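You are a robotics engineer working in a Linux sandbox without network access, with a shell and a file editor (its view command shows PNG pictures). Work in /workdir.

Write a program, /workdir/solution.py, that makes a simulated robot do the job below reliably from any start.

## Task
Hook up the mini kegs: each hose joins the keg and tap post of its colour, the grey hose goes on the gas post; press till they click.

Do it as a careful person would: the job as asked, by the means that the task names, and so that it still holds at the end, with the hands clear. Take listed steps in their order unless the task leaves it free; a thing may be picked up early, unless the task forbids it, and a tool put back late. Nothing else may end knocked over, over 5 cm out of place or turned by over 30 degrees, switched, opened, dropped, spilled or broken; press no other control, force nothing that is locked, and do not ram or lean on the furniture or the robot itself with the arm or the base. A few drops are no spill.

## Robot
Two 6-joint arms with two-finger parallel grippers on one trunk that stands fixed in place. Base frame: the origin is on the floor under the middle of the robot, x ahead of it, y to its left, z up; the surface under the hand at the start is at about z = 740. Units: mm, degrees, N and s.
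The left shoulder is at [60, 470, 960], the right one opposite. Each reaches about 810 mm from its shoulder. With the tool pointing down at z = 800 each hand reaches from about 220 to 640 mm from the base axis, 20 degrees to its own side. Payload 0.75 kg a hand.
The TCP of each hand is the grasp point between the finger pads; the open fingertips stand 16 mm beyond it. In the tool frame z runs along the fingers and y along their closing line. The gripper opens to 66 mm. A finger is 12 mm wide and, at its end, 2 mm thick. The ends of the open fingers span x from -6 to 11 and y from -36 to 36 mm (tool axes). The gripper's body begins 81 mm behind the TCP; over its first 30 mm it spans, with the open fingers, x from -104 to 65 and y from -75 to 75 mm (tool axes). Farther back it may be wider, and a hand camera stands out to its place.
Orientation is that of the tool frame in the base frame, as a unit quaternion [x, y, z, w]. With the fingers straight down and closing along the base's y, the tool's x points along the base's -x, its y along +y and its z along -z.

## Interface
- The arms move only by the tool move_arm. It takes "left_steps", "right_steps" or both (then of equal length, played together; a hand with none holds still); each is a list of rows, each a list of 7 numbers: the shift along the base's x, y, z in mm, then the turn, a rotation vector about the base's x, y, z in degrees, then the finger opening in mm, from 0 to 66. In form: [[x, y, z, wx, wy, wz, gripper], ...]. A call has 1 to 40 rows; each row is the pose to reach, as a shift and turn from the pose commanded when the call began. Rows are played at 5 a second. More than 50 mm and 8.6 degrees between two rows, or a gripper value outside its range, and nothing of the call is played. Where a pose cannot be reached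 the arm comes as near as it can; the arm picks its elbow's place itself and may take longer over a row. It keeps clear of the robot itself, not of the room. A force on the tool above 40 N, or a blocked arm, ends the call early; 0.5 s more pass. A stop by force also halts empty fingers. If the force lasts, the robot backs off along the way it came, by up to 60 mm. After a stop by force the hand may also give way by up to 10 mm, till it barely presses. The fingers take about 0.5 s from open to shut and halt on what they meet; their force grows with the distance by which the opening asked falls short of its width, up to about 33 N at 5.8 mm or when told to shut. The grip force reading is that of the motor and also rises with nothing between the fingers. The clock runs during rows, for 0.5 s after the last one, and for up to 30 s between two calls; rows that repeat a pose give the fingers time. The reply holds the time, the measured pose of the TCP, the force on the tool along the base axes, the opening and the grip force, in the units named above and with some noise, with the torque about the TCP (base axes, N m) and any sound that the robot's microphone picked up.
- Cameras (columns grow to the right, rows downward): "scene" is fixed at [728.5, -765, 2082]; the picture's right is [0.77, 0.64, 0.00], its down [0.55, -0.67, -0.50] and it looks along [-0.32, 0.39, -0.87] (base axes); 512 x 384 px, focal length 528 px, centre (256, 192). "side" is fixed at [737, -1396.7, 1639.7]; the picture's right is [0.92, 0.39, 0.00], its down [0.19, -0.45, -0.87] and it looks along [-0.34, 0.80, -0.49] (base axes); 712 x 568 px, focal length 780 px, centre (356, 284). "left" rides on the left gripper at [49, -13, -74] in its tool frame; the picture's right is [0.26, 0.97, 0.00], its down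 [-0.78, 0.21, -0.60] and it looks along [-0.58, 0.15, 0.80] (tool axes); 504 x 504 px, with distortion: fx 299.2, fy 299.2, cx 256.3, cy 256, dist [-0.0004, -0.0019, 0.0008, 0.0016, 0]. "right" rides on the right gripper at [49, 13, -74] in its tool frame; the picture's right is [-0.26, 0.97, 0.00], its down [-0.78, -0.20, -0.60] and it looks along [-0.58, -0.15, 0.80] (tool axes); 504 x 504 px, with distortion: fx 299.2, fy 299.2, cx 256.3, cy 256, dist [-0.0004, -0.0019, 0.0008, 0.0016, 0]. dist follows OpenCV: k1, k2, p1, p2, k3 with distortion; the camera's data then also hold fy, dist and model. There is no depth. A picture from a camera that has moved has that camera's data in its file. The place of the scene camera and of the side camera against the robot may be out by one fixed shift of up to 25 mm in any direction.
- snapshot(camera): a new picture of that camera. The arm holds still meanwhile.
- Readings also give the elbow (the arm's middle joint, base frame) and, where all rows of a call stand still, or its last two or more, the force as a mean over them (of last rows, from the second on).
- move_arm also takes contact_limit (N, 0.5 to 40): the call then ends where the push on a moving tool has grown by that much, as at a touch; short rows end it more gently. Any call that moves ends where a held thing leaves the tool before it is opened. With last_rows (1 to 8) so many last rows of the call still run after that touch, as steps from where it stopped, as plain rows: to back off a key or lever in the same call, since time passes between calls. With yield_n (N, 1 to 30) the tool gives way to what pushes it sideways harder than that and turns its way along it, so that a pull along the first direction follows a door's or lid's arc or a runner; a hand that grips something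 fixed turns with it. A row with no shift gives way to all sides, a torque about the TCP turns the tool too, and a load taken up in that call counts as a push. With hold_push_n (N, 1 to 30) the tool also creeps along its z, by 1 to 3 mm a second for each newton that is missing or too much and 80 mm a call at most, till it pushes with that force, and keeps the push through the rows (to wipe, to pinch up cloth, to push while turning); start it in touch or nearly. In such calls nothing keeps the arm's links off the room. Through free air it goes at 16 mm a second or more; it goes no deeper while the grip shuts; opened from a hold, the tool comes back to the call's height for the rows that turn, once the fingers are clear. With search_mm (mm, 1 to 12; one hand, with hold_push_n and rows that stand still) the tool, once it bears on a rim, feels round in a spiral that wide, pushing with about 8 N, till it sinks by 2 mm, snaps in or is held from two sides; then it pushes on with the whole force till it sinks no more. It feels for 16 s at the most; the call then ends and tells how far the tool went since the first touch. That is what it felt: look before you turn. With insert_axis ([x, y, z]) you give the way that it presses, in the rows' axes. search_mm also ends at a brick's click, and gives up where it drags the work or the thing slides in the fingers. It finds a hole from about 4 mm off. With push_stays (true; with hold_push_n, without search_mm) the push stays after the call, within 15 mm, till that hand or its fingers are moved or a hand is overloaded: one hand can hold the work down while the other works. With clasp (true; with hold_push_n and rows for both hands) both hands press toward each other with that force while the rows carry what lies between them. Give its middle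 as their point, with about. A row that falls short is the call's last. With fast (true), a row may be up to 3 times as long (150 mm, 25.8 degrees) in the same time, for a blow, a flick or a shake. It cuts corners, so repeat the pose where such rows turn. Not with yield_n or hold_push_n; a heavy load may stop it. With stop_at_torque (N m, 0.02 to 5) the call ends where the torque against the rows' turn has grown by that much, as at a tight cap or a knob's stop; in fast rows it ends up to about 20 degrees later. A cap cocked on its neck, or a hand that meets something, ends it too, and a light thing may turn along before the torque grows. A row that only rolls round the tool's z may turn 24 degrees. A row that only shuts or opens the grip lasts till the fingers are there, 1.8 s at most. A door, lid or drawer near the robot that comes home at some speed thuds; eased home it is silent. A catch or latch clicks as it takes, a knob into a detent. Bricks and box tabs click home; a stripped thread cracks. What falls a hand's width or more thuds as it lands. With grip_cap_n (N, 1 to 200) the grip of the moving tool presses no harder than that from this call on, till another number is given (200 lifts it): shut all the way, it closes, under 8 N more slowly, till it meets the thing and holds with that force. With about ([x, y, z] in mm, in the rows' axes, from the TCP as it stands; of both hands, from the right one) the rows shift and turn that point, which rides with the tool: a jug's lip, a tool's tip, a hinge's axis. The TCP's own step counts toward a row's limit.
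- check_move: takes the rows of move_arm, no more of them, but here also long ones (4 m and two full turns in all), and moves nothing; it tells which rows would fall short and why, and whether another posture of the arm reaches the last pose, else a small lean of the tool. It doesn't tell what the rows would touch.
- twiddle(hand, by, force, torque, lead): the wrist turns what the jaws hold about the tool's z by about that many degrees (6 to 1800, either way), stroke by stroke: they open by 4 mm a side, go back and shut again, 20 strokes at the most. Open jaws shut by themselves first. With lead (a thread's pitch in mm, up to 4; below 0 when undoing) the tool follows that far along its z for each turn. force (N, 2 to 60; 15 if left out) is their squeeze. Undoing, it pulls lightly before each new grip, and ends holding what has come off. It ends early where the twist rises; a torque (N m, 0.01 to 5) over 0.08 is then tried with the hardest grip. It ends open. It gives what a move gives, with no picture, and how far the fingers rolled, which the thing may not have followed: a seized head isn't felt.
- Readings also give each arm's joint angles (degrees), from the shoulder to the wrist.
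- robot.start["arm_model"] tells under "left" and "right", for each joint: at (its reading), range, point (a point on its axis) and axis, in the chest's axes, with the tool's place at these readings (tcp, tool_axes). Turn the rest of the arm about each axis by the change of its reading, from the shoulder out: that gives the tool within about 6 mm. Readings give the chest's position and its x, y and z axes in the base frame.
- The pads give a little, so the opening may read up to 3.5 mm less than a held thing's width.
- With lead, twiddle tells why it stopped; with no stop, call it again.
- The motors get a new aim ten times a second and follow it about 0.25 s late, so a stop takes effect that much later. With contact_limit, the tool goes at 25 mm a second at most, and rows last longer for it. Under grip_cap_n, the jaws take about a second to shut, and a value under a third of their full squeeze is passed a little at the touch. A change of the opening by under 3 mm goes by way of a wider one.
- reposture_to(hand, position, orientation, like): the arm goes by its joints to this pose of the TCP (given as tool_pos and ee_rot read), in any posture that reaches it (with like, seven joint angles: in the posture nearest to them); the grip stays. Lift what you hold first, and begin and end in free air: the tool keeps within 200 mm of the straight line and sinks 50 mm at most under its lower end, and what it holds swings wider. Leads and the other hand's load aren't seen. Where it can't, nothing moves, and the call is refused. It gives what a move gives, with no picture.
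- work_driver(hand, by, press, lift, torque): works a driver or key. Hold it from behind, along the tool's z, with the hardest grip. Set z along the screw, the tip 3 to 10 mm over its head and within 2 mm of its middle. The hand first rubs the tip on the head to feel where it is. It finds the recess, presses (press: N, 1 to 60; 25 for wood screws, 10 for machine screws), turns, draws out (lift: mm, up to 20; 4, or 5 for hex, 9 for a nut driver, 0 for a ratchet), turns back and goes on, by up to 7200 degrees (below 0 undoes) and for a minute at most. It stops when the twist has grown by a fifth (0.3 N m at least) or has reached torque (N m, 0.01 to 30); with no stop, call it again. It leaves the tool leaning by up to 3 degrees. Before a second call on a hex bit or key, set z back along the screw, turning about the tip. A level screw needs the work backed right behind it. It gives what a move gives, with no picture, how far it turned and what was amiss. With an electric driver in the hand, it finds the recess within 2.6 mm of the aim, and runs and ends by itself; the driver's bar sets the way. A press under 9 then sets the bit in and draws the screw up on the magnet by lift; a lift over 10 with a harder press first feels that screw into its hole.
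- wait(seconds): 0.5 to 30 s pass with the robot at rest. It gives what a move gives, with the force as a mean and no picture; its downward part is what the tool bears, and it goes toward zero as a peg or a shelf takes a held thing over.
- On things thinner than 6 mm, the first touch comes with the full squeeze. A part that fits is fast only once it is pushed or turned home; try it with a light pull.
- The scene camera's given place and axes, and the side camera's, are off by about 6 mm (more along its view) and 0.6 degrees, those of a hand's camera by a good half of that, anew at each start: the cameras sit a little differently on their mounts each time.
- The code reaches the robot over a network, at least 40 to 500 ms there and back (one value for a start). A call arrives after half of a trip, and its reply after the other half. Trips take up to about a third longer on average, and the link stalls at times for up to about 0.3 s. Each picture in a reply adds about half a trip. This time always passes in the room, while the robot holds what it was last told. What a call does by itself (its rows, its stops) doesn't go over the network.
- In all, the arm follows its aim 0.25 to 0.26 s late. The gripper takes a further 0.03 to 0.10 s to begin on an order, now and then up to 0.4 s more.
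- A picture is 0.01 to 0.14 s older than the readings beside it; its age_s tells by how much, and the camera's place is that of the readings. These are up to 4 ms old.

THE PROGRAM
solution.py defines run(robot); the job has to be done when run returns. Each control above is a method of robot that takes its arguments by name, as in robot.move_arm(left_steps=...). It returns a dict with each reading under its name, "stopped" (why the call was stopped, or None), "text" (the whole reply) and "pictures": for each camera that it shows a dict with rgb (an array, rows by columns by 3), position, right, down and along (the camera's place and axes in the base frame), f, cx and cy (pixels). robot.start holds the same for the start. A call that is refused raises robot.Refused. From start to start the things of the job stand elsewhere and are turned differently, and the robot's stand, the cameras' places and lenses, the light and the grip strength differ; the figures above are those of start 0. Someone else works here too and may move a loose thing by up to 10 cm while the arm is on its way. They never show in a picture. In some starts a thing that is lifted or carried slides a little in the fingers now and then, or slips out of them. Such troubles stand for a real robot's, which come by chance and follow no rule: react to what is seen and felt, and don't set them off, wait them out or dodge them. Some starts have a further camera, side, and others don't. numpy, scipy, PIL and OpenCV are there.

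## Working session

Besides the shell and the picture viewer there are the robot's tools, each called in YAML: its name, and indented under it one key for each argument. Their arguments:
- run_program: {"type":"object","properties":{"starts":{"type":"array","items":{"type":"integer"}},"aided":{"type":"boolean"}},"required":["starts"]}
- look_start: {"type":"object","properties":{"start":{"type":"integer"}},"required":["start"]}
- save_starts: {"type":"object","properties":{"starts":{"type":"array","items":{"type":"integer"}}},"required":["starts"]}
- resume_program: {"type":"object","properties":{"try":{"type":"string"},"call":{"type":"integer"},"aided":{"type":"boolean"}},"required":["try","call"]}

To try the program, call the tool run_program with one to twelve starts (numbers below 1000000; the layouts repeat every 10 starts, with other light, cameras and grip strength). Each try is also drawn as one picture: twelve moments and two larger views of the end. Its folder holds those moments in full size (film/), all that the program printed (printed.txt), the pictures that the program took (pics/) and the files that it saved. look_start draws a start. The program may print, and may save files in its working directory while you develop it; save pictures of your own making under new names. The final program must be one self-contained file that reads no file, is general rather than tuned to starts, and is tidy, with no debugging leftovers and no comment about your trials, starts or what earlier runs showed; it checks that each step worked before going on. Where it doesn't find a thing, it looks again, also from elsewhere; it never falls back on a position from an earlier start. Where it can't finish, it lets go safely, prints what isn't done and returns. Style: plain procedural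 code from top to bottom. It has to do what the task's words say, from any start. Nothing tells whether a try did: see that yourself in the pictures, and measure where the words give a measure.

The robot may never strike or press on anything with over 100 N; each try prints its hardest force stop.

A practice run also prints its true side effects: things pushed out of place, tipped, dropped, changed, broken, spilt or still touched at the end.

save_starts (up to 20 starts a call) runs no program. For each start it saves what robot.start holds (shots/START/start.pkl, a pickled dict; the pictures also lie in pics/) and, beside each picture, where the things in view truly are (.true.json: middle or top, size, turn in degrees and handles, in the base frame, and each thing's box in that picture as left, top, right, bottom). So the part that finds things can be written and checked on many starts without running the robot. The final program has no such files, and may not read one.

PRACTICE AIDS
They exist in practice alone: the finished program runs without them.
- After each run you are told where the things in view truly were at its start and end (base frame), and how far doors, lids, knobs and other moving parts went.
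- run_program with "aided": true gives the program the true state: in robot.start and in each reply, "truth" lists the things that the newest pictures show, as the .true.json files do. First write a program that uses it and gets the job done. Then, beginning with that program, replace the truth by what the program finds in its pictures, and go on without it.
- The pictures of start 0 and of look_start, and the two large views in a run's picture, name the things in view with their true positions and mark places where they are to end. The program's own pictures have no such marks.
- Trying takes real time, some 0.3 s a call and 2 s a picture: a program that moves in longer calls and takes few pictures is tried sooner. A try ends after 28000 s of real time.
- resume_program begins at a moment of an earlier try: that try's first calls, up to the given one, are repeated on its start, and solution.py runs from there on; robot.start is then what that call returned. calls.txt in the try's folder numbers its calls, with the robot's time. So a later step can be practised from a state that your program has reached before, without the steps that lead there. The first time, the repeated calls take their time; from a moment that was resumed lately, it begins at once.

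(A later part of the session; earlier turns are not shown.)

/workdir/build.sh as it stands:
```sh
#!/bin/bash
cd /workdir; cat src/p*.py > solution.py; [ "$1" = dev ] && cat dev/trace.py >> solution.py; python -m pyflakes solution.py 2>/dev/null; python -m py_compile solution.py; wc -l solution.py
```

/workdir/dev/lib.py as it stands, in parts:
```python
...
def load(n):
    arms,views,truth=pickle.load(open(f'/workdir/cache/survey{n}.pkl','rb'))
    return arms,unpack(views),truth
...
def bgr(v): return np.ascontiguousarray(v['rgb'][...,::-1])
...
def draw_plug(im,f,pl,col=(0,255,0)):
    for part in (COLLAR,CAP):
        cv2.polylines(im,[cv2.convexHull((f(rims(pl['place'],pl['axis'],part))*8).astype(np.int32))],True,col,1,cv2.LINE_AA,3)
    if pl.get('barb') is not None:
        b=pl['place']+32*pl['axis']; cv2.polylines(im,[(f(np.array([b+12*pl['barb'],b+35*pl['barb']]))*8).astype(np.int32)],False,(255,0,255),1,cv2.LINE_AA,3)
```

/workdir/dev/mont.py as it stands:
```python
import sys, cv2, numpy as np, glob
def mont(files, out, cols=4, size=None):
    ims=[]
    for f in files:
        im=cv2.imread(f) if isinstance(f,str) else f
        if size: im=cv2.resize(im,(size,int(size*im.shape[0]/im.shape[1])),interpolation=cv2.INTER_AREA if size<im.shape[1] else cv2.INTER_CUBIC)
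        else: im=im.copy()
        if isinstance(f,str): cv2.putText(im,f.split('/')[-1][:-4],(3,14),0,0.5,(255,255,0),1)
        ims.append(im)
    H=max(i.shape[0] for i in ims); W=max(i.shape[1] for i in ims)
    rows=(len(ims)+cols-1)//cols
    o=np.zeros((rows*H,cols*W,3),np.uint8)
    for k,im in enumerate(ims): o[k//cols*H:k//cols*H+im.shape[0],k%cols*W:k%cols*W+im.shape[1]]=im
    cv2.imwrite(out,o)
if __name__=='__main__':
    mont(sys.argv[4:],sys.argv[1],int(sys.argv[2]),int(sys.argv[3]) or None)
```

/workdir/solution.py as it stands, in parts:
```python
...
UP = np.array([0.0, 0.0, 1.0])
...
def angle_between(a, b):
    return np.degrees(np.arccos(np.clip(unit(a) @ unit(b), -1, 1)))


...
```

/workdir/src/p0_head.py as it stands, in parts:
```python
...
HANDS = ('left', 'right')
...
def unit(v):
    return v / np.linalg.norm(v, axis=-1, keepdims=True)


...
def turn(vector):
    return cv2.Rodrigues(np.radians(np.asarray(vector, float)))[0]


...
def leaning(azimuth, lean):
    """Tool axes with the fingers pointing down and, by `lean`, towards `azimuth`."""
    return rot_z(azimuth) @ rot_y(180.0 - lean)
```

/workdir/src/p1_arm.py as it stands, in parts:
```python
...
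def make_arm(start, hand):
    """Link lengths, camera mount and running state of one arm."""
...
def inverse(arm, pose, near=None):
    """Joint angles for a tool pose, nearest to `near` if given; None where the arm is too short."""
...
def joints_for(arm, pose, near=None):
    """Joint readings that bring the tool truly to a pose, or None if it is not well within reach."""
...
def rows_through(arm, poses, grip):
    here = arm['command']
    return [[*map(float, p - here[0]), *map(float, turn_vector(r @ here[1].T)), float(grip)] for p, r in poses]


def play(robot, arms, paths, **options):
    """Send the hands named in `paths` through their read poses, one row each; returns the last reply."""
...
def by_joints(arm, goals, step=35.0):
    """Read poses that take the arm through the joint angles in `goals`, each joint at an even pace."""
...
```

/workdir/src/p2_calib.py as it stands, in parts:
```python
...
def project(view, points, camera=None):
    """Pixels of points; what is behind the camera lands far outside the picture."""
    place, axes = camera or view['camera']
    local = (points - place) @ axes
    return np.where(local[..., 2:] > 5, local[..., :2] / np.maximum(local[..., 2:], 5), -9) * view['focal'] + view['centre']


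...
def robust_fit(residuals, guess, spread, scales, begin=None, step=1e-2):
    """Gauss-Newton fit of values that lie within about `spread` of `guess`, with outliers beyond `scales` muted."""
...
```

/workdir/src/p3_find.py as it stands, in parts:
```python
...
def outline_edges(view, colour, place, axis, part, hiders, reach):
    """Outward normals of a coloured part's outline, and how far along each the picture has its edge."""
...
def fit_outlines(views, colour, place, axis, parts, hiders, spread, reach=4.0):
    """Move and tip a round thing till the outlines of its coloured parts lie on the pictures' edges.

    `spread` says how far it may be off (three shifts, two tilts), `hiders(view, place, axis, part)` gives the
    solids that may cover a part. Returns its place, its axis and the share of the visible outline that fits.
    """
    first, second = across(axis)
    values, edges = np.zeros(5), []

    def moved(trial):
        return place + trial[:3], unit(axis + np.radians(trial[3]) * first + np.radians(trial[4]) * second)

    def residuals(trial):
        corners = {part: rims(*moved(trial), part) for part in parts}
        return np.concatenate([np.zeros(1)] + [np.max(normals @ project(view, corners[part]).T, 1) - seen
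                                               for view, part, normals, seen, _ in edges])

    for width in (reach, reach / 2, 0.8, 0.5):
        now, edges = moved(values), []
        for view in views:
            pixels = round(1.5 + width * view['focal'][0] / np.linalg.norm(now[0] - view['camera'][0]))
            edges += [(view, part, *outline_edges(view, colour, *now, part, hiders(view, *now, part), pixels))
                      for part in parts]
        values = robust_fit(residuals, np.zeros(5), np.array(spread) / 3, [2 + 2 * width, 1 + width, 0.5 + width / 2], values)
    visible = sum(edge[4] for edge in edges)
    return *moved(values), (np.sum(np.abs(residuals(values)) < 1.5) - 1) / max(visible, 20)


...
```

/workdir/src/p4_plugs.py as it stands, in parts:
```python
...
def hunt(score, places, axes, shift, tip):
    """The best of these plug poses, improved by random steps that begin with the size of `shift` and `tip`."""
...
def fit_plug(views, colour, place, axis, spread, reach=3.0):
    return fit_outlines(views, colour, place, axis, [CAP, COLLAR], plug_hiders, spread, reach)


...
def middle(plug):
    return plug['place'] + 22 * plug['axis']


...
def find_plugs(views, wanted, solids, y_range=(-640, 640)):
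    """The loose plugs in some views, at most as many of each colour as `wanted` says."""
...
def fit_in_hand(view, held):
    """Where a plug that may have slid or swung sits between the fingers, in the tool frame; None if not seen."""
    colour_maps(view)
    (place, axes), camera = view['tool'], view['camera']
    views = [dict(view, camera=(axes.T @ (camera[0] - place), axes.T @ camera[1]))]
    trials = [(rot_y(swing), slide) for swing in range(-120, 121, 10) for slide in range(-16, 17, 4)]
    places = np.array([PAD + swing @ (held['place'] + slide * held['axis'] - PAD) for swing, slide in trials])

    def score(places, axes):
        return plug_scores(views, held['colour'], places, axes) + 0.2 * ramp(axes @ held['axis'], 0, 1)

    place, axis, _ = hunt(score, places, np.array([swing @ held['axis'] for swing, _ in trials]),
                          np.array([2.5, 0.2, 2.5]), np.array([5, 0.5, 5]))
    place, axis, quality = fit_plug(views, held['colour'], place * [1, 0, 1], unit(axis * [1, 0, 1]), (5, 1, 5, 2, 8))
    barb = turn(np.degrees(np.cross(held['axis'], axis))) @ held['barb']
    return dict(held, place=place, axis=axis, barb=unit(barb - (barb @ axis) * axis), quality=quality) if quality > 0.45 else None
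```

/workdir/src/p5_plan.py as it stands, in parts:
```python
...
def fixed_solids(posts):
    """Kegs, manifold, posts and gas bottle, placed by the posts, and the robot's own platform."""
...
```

View /workdir/v/a.png

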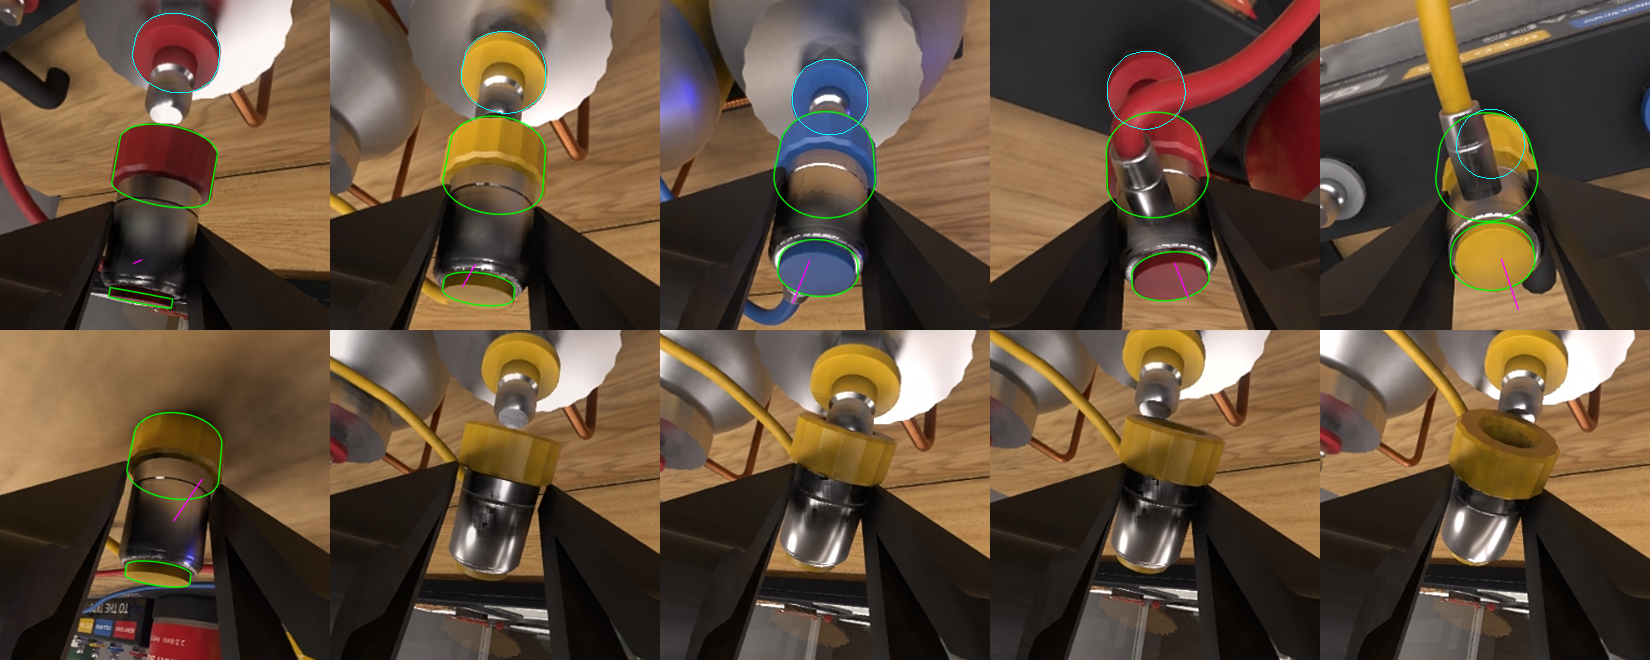

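```bash
cd /workdir; python - <<'E'
s=open('src/p3_find.py').read()
s=s.replace("""        return place + trial[:3], unit(axis + np.radians(trial[3]) * first + np.radians(trial[4]) * second)
""","""        tipped = unit(axis + np.radians(trial[3]) * first + np.radians(trial[4]) * second)
        return place + trial[:3] + 22 * (axis - tipped), tipped
""")
s=s.replace("""        values = robust_fit(residuals, np.zeros(5), np.array(spread) / 3, [2 + 2 * width, 1 + width, 0.5 + width / 2], values)
    visible = sum(edge[4] for edge in edges)
    return *moved(values), (np.sum(np.abs(residuals(values)) < 1.5) - 1) / max(visible, 20)
""","""        values = robust_fit(residuals, np.zeros(5), np.array(spread) / 3, [2 + 2 * width, 1 + width, 0.5 + width / 2], values)
    visible = sum(edge[4] for edge in edges)
    return *moved(values), (np.sum(np.abs(residuals(values)) < 1.5) - 1) / max(visible, 20)
""")
s=s.replace("""        return np.concatenate([np.zeros(1)] + [np.max(normals @ project(view, corners[part]).T, 1) - seen
                                               for view, part, normals, seen, _ in edges])
""","""        return np.concatenate([np.zeros(1)] + [(np.max(normals @ project(view, corners[part]).T, 1) - seen) / max(1, zoom / 2)
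                                               for view, part, zoom, normals, seen, _ in edges])
""")
s=s.replace("""            pixels = round(1.5 + width * view['focal'][0] / np.linalg.norm(now[0] - view['camera'][0]))
            edges += [(view, part, *outline_edges(view, colour, *now, part, hiders(view, *now, part), pixels))
                      for part in parts]
""","""            zoom = view['focal'][0] / np.linalg.norm(now[0] - view['camera'][0])
            edges += [(view, part, zoom, *outline_edges(view, colour, *now, part, hiders(view, *now, part), round(1.5 + width * zoom)))
                      for part in parts]
""").replace("sum(edge[4] for edge in edges)","sum(edge[-1] for edge in edges)")
open('src/p3_find.py','w').write(s)
s=open('src/p4_plugs.py').read()
a=s.index("    place, axis, _ = hunt(score, places, np.array([swing")
s=s[:a]+'''    place, axis, _ = hunt(score, places, np.array([swing @ held['axis'] for swing, _ in trials]),
                          np.array([2.5, 0.7, 2.5]), np.array([5, 2, 5]))
    moved = fit_plug(views, held['colour'], place, axis, (5, 2, 5, 5, 8))
    stayed = fit_plug(views, held['colour'], held['place'], held['axis'], (1.5, 1, 1.5, 1.5, 2), 1.5)
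    place, axis, quality = moved if moved[2] > stayed[2] + 0.2 else stayed
    barb = turn(np.degrees(np.cross(held['axis'], axis))) @ held['barb']
    return dict(held, place=place, axis=axis, barb=unit(barb - (barb @ axis) * axis), quality=quality) if quality > 0.4 else None
'''
open('src/p4_plugs.py','w').write(s)
E
python dev/t16.py
```

```text
('keg', 'red') 0.16s [1.  0.5 0.7] 0.2 0.89 post [-0.8  0.   0.8] 1.00 mouth-post [ 2.4  1.2 28.4]
('keg', 'yellow') 0.15s [-1.9  0.2  0.4] 1.3 0.59 post [-0.5  0.6  0.7] 0.90 mouth-post [ 3.3 -0.6 25.7]
('keg', 'blue') 0.15s [-0.8  0.3 -0.3] 0.5 0.88 post [-0.8  0.2  0.6] 1.00 mouth-post [ 1.5 -0.3 25.7]
('tap', 'red') 0.14s [0.5 0.1 1. ] 0.2 0.83 post [0.5 0.5 0.4] 0.74 mouth-post [ 1.4  0.4 26.7]
('tap', 'yellow') 0.15s [-0.3  0.1 -0.6] 0.4 0.65 post [1.6 0.8 0.1] 0.70 mouth-post [-2.7 -1.1 25.5]
yellow [-0.5 -0.  -0.8] 0.92
yellow [-0.9  0.  -0.4] 0.88
yellow [-0.9 -0.  -0.4] 0.59
yellow [-0.8 -0.  -0.5] 0.44
yellow [-1.  -0.1  0.2] 0.53
red [-0.7  0.  -0.7] 0.59
yellow [-1.  -0.1  0.1] 1.00
yellow [-1.   0.   0.1] 0.41
yellow [-1.  -0.1  0.2] 1.00
yellow [-1.  -0.   0.2] 0.66
yellow [-1.   0.   0.1] 0.50
yellow [-1.  -0.   0.2] 0.97
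yellow [-0.9 -0.   0.3] 0.80
red [-0.6 -0.  -0.8] 0.40
yellow [-1.   0.   0.2] 0.91
```

View /workdir/v/a.png

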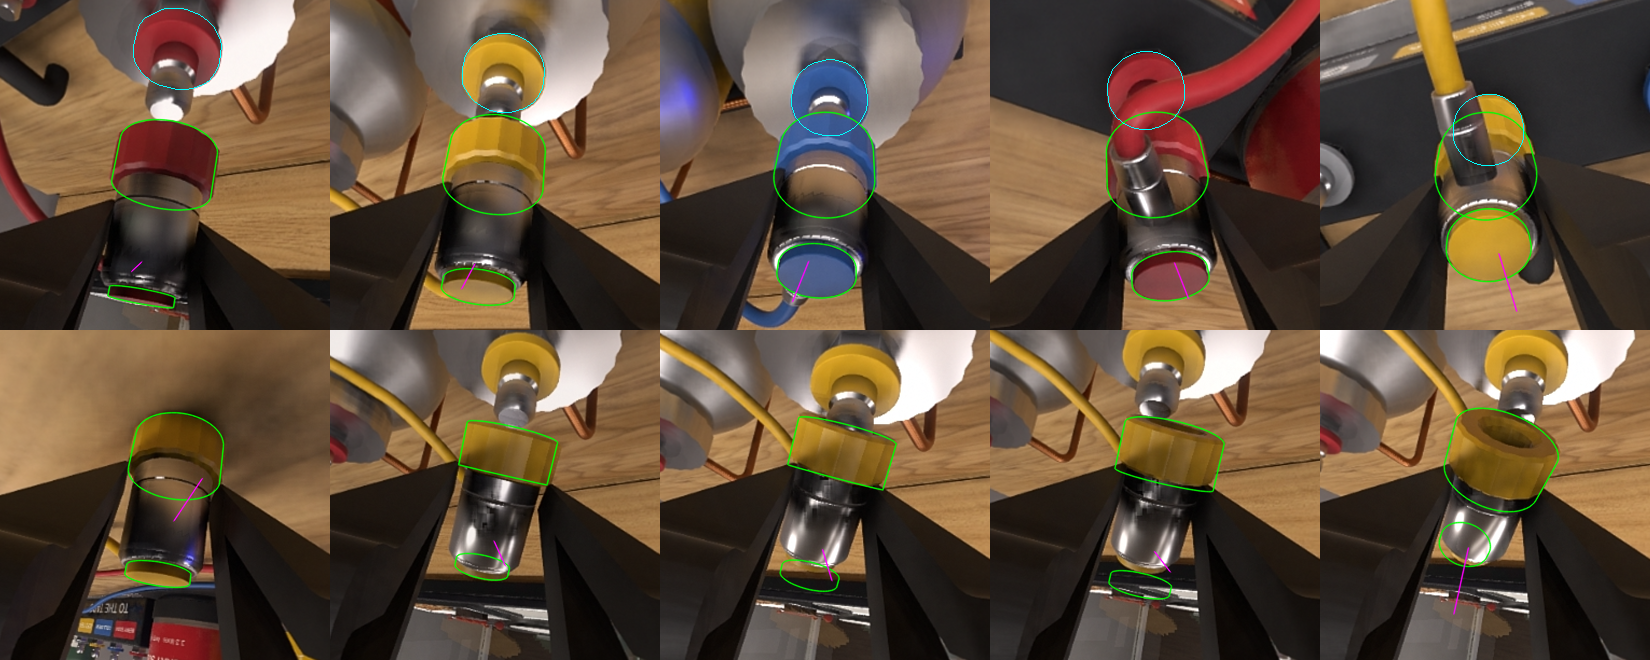

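```bash
cd /workdir; ./build.sh dev
```

```text
1378 solution.py
```

run_program:
  starts: [105]

```text
start 105: the program ran to its end; ended at 407 s after 256 calls; force stops 0; side effects: none; picture: runs/014_start105/film.png
truly, at the start (base frame, mm): yellow hose middle [280.0, -115.0, 749.0]; yellow hose plug middle [311.0, 178.0, 762.0], turned 25.0 degrees; yellow hose plug middle [304.0, -378.0, 762.0], turned -109.0 degrees; red hose middle [395.0, -34.0, 751.0]; red hose plug middle [372.0, 247.0, 762.0], turned 90.0 degrees; red hose plug middle [408.0, -287.0, 762.0], turned -42.0 degrees; blue hose middle [455.0, 59.0, 753.0]; blue hose plug middle [358.0, 290.0, 762.0], turned 101.0 degrees; blue hose plug middle [450.0, -248.0, 762.0], turned 178.0 degrees; grey gas hose middle [519.0, -472.0, 801.0]; grey hose plug middle [425.0, -395.0, 762.0], turned 100.0 degrees
truly, at the end (base frame, mm): yellow hose middle [431.0, -93.0, 841.0]; yellow hose plug middle [530.0, 90.0, 941.0], turned -91.0 degrees; yellow hose plug middle [530.0, -310.0, 845.0], turned -89.0 degrees; red hose middle [461.0, -44.0, 831.0]; red hose plug middle [535.0, -45.0, 941.0], turned 2.0 degrees; red hose plug middle [530.0, -171.0, 845.0], turned -81.0 degrees; blue hose middle [471.0, -7.0, 830.0]; blue hose plug middle [535.0, 216.0, 941.0], turned 0.0 degrees; blue hose plug middle [531.0, -237.0, 845.0], turned -134.0 degrees; grey gas hose middle [515.0, -422.0, 829.0]; grey hose plug middle [532.0, -376.0, 845.0], turned -134.0 degrees
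All plugs have clicked home.
```

```bash
cd /workdir; cut -c1-230 runs/014_start105/dbg.txt
```

```text
  38  stock 2.0s [17, 18, 19] red[ 408 -283  761] t1 b-135 m0.65; red[366 247 761] t0 b-3 m0.59; yel[ 305 -377  762] t1 b160 m0.51; yel[308 182 763] t1 b-64 m0.48; blu[352 290 761] t1 b12 m0.60; blu[ 447 -252  761] t1 b87 m0.54; g
  38 ready 25s {'kr': [536, -41, 916], 'tr': [533, -171, 821], 'ky': [535, 90, 917], 'ty': [531, -310, 821], 'kb': [535, 220, 917], 'tb': [533, -241, 822], 'tg': [530, -380, 821]}
  38 JOB 0.2s (('tap', 'red'), 'right', (24, 15, 195, 0), '', '0.3', 'red[ 408 -283  761] t1 b-135 m0.65')
  69   refit #20 [ 0.3 -0.9  0. ] q0.79
  73   grip 23.0
  75   take pad[-0.3  0.  23. ] lean15 roll-0.0 q0.00
  75   hand #21 open23.0 pad[-0.8  0.1 23. ] lean15 roll-0.2 q0.90
  78   hand #22 open23.0 pad[-0.7  0.2 23. ] lean15 roll-0.4 q0.90
  78   post [0.5 0.3 0.5] q0.86
  91     ! ['right'] None snap (array([ 533.8, -170.4,  852.6]), 23.2)
  95   PRESS True [4.7 1.4 5.2]34 [ 0.3  0.4 -2.4]28 [ 0.6  0.1 -2.9]9 [ 0.4  0.1 -2.8]-4 [ 0.6  0.2 -2.9]8 n12
 106  stock 1.4s [23, 24] yel[ 305 -378  763] t1 b81 m0.44; yel[ 302 -410  766] t72 b41 m0.44; blu[ 447 -253  761] t0 b87 m0.59; gre[ 414 -391  766] t5 b8 m0.51 | old 2
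 117  stock 1.4s [25, 26] red[367 248 763] t1 b-25 m0.65; yel[308 182 763] t1 b-64 m0.60; yel[ 302 -410  766] t72 b41 m0.44; blu[352 289 763] t0 b10 m0.60; blu[ 447 -253  761] t0 b87 m0.59; gre[ 414 -391  766] t5 b8 m0.51 | old 0
 117 JOB 0.9s (('keg', 'red'), 'left', (25, 45, 330, 12), '', '3.1', 'red[367 248 763] t1 b-25 m0.65')
 123   travel FAILED [345.1 267.9 833.2] [371.2 290.1 923.3]
 123   take None
 134  stock 1.1s [27, 28] yel[ 307 -374  766] t2 b95 m0.42; yel[ 299 -407  765] t70 b28 m0.33; blu[ 448 -252  760] t0 b88 m0.55; gre[ 415 -389  767] t5 b9 m0.53 | old 2
 134 JOB 1.5s (('tap', 'yellow'), 'right', (25, 30, 330, 0), '', '0.2', 'yel[ 299 -407  765] t70 b28 m0.33')
 145   refit #29 [2.3 3.  0. ] q0.06
 145   take None
 157  stock 1.4s [30, 31] yel[ 305 -378  761] t2 b91 m0.43; yel[ 298 -412  760] t66 b33 m0.38; blu[ 447 -253  761] t0 b87 m0.59; gre[ 413 -386  773] t6 b9 m0.50 | old 2
 157 JOB 2.0s (('tap', 'blue'), 'right', (24, 15, 345, 0), '', '0.3', 'blu[ 447 -253  761] t0 b87 m0.59')
 163   refit #32 [ 1.2 -0.4  0.6] q0.95
 168   grip 23.2
 170   take pad[ 0.6 -0.  23.8] lean15 roll0.0 q0.00
 170   hand #33 open23.2 pad[ 0.   0.3 24. ] lean15 roll-0.6 q0.95
 173   hand #34 open23.2 pad[ 0.4  0.2 23.9] lean14 roll-0.6 q0.97
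 173   post [ 2.  -0.4  0.7] q0.97
 178     ! ['right'] None snap (array([ 534.3, -240.2,  856.3]), 23.4)
 181   PRESS True [0.  0.5 3.7]18 [ 0.3  0.3 -0.3]18 [ 0.2  0.2 -0.3]5 [ 0.1  0.4 -0.2]-3 [ 0.2  0.4 -0.3]8 n7
 196  stock 1.3s [35, 36] red[368 248 762] t0 b-23 m0.66; yel[308 184 764] t2 b-64 m0.62; blu[352 291 762] t1 b-20 m0.63 | old 2
 196 JOB 1.3s (('keg', 'blue'), 'left', (24, 15, 0, 0), '', '1.1', 'blu[352 291 762] t1 b-20 m0.63')
 202   refit #37 [ 0.  -0.8  0.1] q0.99
 208   grip 23.0
 209   take pad[-1.4 -0.  23.8] lean15 roll0.0 q0.00
 209   hand #38 open23.0 pad[-2.4  0.3 23.8] lean14 roll0.1 q0.98
 213   hand #39 open23.0 pad[-2.5  0.3 23.9] lean14 roll0.2 q1.00
 213   post [-1.1  0.4  0.4] q0.76
 222     ! ['left'] None snap (array([534.6, 222.9, 951.9]), 23.0)
 225   PRESS True [1.  0.8 3.8]17 [ 1.2  0.7 -0.1]20 [1.2 0.6 0.1]-5 [1.1 0.5 0.2]-19 [1.2 0.5 0.2]-2 n10
 234  stock 0.9s [40, 41] red[368 248 761] t0 b-24 m0.63; yel[308 183 762] t2 b-64 m0.58 | old 2
 234 JOB 0.4s (('keg', 'red'), 'left', (25, 45, 0, 0), '', '2.0', 'red[368 248 761] t0 b-24 m0.63')
 240   travel FAILED [341.7 260.  830.5] [326.9 198.9 913. ]
 240   take None
 247  stock 0.9s [42, 43] red[368 248 762] t0 b-23 m0.65; yel[308 182 762] t0 b-64 m0.62 | old 2
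 247 JOB 0.7s (('keg', 'red'), 'left', (25, 45, 30, 0), '', '2.5', 'red[368 248 762] t0 b-23 m0.65')
 254   refit #44 [ 0.5 -0.5  0.2] q0.95
 259   grip 23.0
 260   take pad[ 0.4 -0.  24.3] lean45 roll0.0 q0.00
 260   hand #45 open23.0 pad[-0.3  0.6 25.4] lean45 roll-0.1 q0.87
 266   hand #46 open23.0 pad[-0.7  0.7 25.7] lean45 roll-0.3 q0.95
 266   post [ 0.1 -0.5  0.3] q0.65
 274     ! ['left'] None snap (array([533.8, -35.9, 950.6]), 23.1)
 278   PRESS True [0.7 0.3 3.8]16 [ 0.7  0.7 -1. ]18 [ 0.8  0.5 -1.1]5 [ 0.8  0.5 -1.2]-6 [ 0.8  0.4 -1.2]1 n8
 292  stock 0.6s [47, 48] yel[ 304 -378  762] t1 b159 m0.57; gre[ 413 -396  763] t5 b8 m0.54 | old 1
 292 JOB 0.2s (('tap', 'yellow'), 'right', (23, 0, 180, 0), '', '0.2', 'yel[ 304 -378  762] t1 b159 m0.57')
 297   refit #49 [ 1.2  0.6 -0.3] q0.88
 301   grip 22.8
 303   take pad[-1.3 -0.  22.5] lean0 roll0.0 q0.00
 303   hand #50 open22.8 pad[-1.4 -0.  22.7] lean-0 roll-0.1 q0.80
 306   hand #51 open22.8 pad[-1.4  0.2 22.7] lean-0 roll-0.3 q0.80
 306   post [1.1 0.4 0.2] q0.70
 312     ! ['right'] None snap (array([ 534.9, -310.1,  854. ]), 23.2)
 315   PRESS True [ 0.8 -0.3  4.6]16 [ 0.8 -0.2 -0. ]19 [ 0.6 -0.2  0. ]6 [ 0.3 -0.2  0.2]-10 [ 0.5 -0.2  0. ]4 n7
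 327  stock 0.4s [52, 53] yel[309 182 762] t2 b-64 m0.55 | old 1
 327 JOB 0.2s (('keg', 'yellow'), 'left', (25, 30, 165, 0), '', '0.8', 'yel[309 182 762] t2 b-64 m0.55')
 337   refit #54 [-0.9  0.5  0.1] q0.84
 343   grip 23.2
 345   take pad[-0.5 -0.  24.4] lean30 roll0.0 q0.00
 345   hand #55 open23.2 pad[ 0.7  0.7 25.5] lean30 roll-0.1 q0.72
 351   hand #56 open23.2 None
 351   post [0.4 0.3 0.2] q0.64
 360     ! ['left'] None snap (array([533.7,  90. , 952.4]), 23.2)
 364   PRESS True [ 0.3 -0.3  3.4]14 [-0.1 -0.2 -0.8]20 [-0.2 -0.4 -0.9]-0 [-0.1 -0.5 -0.9]-4 [-0.2 -0.4 -0.8]-1 n8
 376  stock 0.2s [57, 58] gre[ 416 -394  761] t1 b8 m0.45 | old 0
 376 JOB 0.1s (('tap', 'grey'), 'right', (23, 0, 345, 0), '', '0.2', 'gre[ 416 -394  761] t1 b8 m0.45')
 380   refit #59 [ 0.9 -0.1  0.3] q0.72
 383   grip 23.2
 385   take pad[-0.9  0.  22.6] lean0 roll-0.0 q0.00
 385   hand #60 open23.2 pad[-0.6  0.4 18.6] lean-2 roll1.2 q1.00
 391   hand #61 open23.2 pad[-0.5  0.4 18.4] lean-2 roll1.3 q0.89
 391   post [ 2.3 -0.9  0.6] q1.00
 397     ! ['right'] None snap (array([ 533.1, -379.3,  853.7]), 23.5)
 400   PRESS True [ 0.9 -0.7  7.7]15 [ 0.7 -1.   3.2]15 [ 0.6 -1.1  3.2]8 [ 0.6 -1.   3.2]2 [ 0.6 -1.   3.2]10 n6
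 407 END real 394s pics 62 seated 7
```

View /workdir/runs/014_start105/film.png

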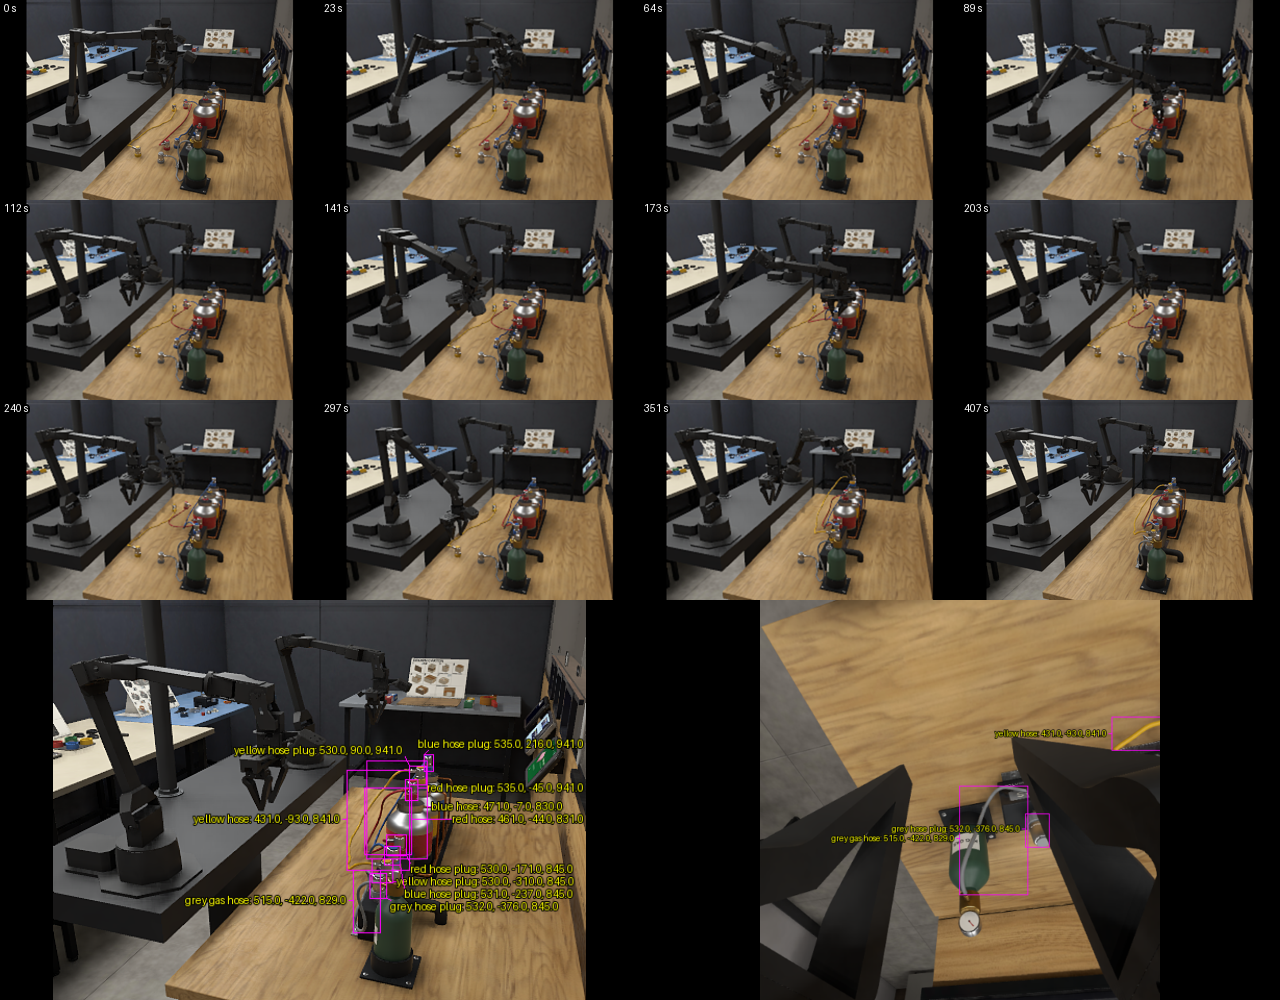

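```bash
cd /workdir; cp solution.py dev/ok_v1.py; head -c 600 runs/014_start105/calls.txt; ls runs/014_start105; cat >> dev/lib.py <<'E'
def load_run(name):
    arms,posts,V=pickle.load(open(glob.glob(f'/workdir/runs/{name}*/views.pkl')[0],'rb'))
    for v in V: v['rgb']=cv2.imdecode(v['rgb'],1)
    return arms,posts,V
def mark(v,plugs):
    im=bgr(v).copy()
    for p in plugs:
        if project(v,middle(p)).min()>0: draw_plug(im,lambda P:project(v,P),p)
    cv2.putText(im,str(v.get('n','')),(5,20),0,.7,(255,255,0),2)
    return im
E
cat > dev/t17.py <<'E'
exec(open('/workdir/dev/lib.py').read())
arms,posts,V=load_run(sys.argv[1]); ims=[]
for g in sys.argv[2:]:
    vs=[V[int(k)] for k in g.split(',')]
    f=find_plugs(vs,dict(red=2,yellow=2,blue=2,grey=1),fixed_solids(posts))
    print(g,[(p['colour'],np.round(middle(p)).tolist(),round(angle_between(p['axis'],UP)),round(float(p['merit']),2),len(p['views'])) for p in f])
    ims+=[mark(v,f) for v in vs]
mont(ims,'v/a.png',min(4,len(ims)),420 if len(ims)>3 else None)
E
python dev/t17.py 014 23,24 47,48
```

```text
1 3.2 s move_arm
2 3.2 s snapshot
3 3.3 s snapshot
4 6.8 s move_arm
5 6.8 s snapshot
6 6.9 s snapshot
7 10.2 s move_arm
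8 10.3 s snapshot
9 10.4 s snapshot
10 15.0 s move_arm
11 15.7 s move_arm
12 15.8 s snapshot
13 15.9 s snapshot
14 19.7 s move_arm
15 19.7 s snapshot
16 19.8 s snapshot
17 23.2 s move_arm
18 23.3 s snapshot
19 23.4 s snapshot
20 26.6 s move_arm
21 26.6 s snapshot
22 26.7 s snapshot
23 31.3 s move_arm
24 32.1 s move_arm
25 32.1 s snapshot
26 32.2 s snapshot
27 35.5 s move_arm
28 35.5 s snapshot
29 35.6 s snapshot
30 38.2 s move_arm
31 38.4 s snapshot
32 38.4 s snapshot
33 64.2calls.txt
dbg.txt
film
film.png
pics
printed.txt
solution.py
views.pkl
23,24 [('red', [578.0, -104.0, 759.0], 77, 0.22, 1), ('yellow', [305.0, -378.0, 762.0], 2, 0.42, 1), ('yellow', [301.0, -414.0, 761.0], 67, 0.35, 1), ('blue', [447.0, -253.0, 761.0], 0, 0.57, 2), ('blue', [573.0, -209.0, 760.0], 73, 0.16, 1), ('grey', [413.0, -387.0, 772.0], 6, 0.46, 1)]
47,48 [('yellow', [305.0, -378.0, 763.0], 1, 0.55, 2), ('grey', [414.0, -395.0, 763.0], 6, 0.49, 2)]
```

View /workdir/v/a.png

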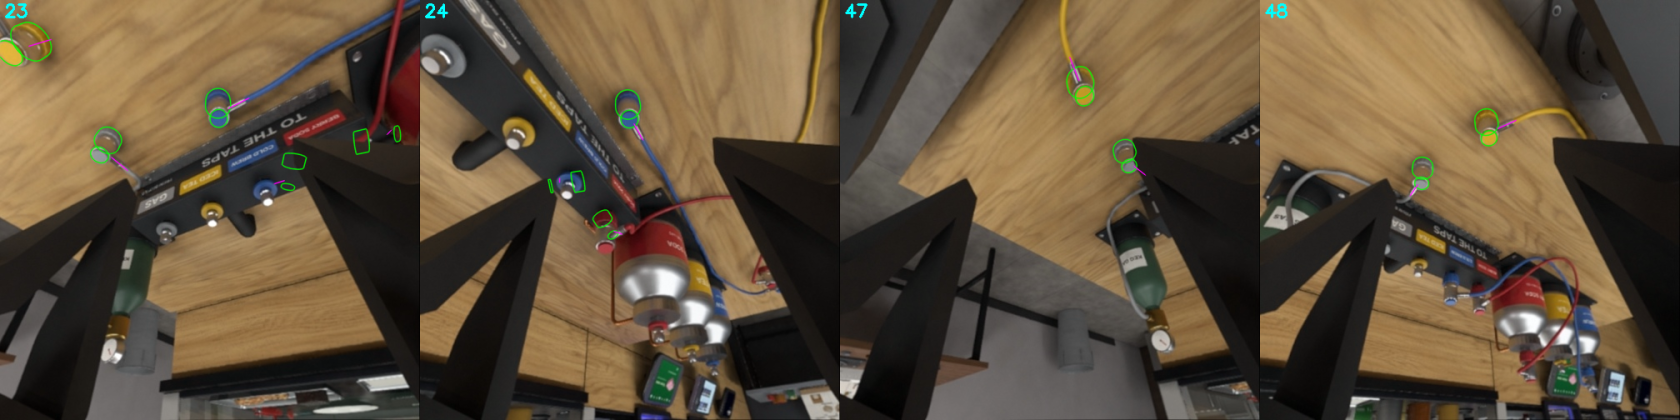

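```bash
cd /workdir; cat src/p0_head.py src/p1_arm.py > solution.py; cat >> solution.py <<'E'
import pickle
np.set_printoptions(precision=0,suppress=True,linewidth=200)
def run(robot):
    arms={h:make_arm(robot.start,h) for h in HANDS}; arm=arms['left']
    L=open('dbg.txt','w')
    play(robot,arms,{'left':by_joints(arm,[joints_for(arm,(np.array([340,270,985.]),leaning(-35,10)))])})
    for k,(p,az,lean) in enumerate([((345,268,833),-55,45),((342,260,830),-24,45),((342,246,830),6,45)]):
        g=(np.array(p,float),leaning(az,lean)); q=joints_for(arm,g)
        path=by_joints(arm,[q],40)
        r=robot.check_move(left_steps=rows_through(arm,path,45))
        print(p,az,q,len(path),r['text'][:700],[k for k in r if k!='text'],file=L,flush=True)
        print([inverse(arm,x,q).round().tolist() for x in path[-8:]],file=L,flush=True)
    g=(np.array((345,268,833.)),leaning(-55,45))
    r=play(robot,arms,{'left':by_joints(arm,[joints_for(arm,g)],40)})
    print(r['text'],file=L,flush=True)
E
```

```text
(no output)
```

run_program:
  starts: [105]
  aided: true

```text
start 105: the program ran to its end; ended at 5 s after 5 calls; force stops 0; side effects: none; picture: runs/015_start105/film.png
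truly, at the start (base frame, mm): yellow hose middle [280.0, -115.0, 749.0]; yellow hose plug middle [311.0, 178.0, 762.0], turned 25.0 degrees; yellow hose plug middle [304.0, -378.0, 762.0], turned -109.0 degrees; red hose middle [395.0, -34.0, 751.0]; red hose plug middle [372.0, 247.0, 762.0], turned 90.0 degrees; red hose plug middle [408.0, -287.0, 762.0], turned -42.0 degrees; blue hose middle [455.0, 59.0, 753.0]; blue hose plug middle [358.0, 290.0, 762.0], turned 101.0 degrees; blue hose plug middle [450.0, -248.0, 762.0], turned 178.0 degrees; grey gas hose middle [519.0, -472.0, 801.0]; grey hose plug middle [425.0, -395.0, 762.0], turned 100.0 degrees
truly, at the end (base frame, mm): yellow hose middle [280.0, -115.0, 749.0]; yellow hose plug middle [311.0, 178.0, 762.0], turned 25.0 degrees; yellow hose plug middle [304.0, -378.0, 762.0], turned -109.0 degrees; red hose middle [395.0, -34.0, 751.0]; red hose plug middle [372.0, 247.0, 762.0], turned 90.0 degrees; red hose plug middle [408.0, -287.0, 762.0], turned -42.0 degrees; blue hose middle [455.0, 59.0, 753.0]; blue hose plug middle [358.0, 290.0, 762.0], turned 101.0 degrees; blue hose plug middle [450.0, -248.0, 762.0], turned 178.0 degrees; grey gas hose middle [519.0, -472.0, 801.0]; grey hose plug middle [425.0, -395.0, 762.0], turned 100.0 degrees
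```

```bash
cd /workdir; cat runs/015*/dbg.txt | cut -c1-900
```

```text
(345, 268, 833) -55 [ 23.   8. 148. -55. -27.  28.] 10 left hand would fall short: row 6, 7, 8, 9, 10 (row 6: the arm can't take that pose from this posture; short by 9.0 mm and 3.0 degrees; another posture of the arm reaches the last pose) ['stopped', 'left hand would fall short', 'truth', 'pictures']
[[31.0, -2.0, 126.0, -19.0, 32.0, 10.0], [29.0, 0.0, 130.0, -27.0, 20.0, 14.0], [28.0, 2.0, 135.0, -34.0, 8.0, 17.0], [26.0, 4.0, 139.0, -40.0, -3.0, 21.0], [25.0, 5.0, 142.0, -46.0, -12.0, 23.0], [24.0, 7.0, 145.0, -50.0, -20.0, 25.0], [23.0, 8.0, 148.0, -55.0, -27.0, 28.0], [23.0, 8.0, 148.0, -55.0, -27.0, 28.0]]
(342, 260, 830) -24 [ 45.   8. 149.  36. -25. -19.] 9 left hand would fall short: row 6 (row 6: the arm can't take that pose from this posture; short by 14.0 mm and 4.0 degrees; another posture of the arm reaches the last pose) ['stopped', 'left hand would fall short', 'truth', 'pictures']
[[38.0, -3.0, 122.0, 9.0, 42.0, -4.0], [39.0, -1.0, 127.0, 14.0, 30.0, -7.0], [41.0, 1.0, 133.0, 19.0, 16.0, -10.0], [42.0, 3.0, 137.0, 24.0, 5.0, -12.0], [43.0, 5.0, 142.0, 29.0, -7.0, -15.0], [44.0, 7.0, 146.0, 33.0, -16.0, -17.0], [45.0, 8.0, 149.0, 36.0, -25.0, -19.0], [45.0, 8.0, 149.0, 36.0, -25.0, -19.0]]
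(342, 246, 830) 6 [ 59.  15. 137. -83.  40. 138.] 12 every row is in reach ['stopped', 'every row is in reach', 'truth', 'pictures']
[[44.0, 1.0, 122.0, -31.0, 55.0, 51.0], [46.0, 3.0, 124.0, -37.0, 53.0, 62.0], [49.0, 5.0, 126.0, -46.0, 51.0, 76.0], [51.0, 7.0, 129.0, -54.0, 49.0, 90.0], [54.0, 10.0, 131.0, -64.0, 46.0, 106.0], [57.0, 12.0, 134.0, -73.0, 43.0, 122.0], [59.0, 15.0, 137.0, -83.0, 40.0, 138.0], [59.0, 15.0, 137.0, -83.0, 40.0, 138.0]]
clock: 4.5
left_tool_pos: [406.8, 294.7, 876.7]
left_ee_rot: [0.372, 0.869, -0.026, 0.326]
left_contact_force: [1.3, 0.7, 3.9]
left_torque: [0.09, 0.2, -0.04]
left_opening: 66.0
left_grip_force: 0.0
left_joint angles: [26.3, 1.3, 0.0, 137.2, 14.1, 3.6, -33.9]
left_elbow: [118.5, 439.5, 1260.7]
left hand out of reach, approached as far as the arm can: row 6 (row 6: the arm can't take that pose from this posture; short by 8.0 mm and 2.0 degrees)
right_tool_pos: [415.8, -299.7, 1060.5]
right_ee_rot: [-0.001, 1.0, -0.004, -0.006]
right_contact_force: [-0.2, 0.5, -0.7]
right_torque: [0.07, -0.08, 0.01]
right_opening: 65.8
right_grip_force: 0.1
right_joint angles: [25.6, 7.5, 0.0, 80.5, -0.1, 92.9, 25.5]
right_elbow: [146.4, -428.3, 1249.1]
left joints allow a turn about the tool's z of: [140.0, -230.0]
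chest position: [-0.1, -0.1, 960.1]
chest axes: [[1.0, 0.0, 0.0], [0.0, 1.0, 0.0], [0.0, 0.0, 1.0]]
```

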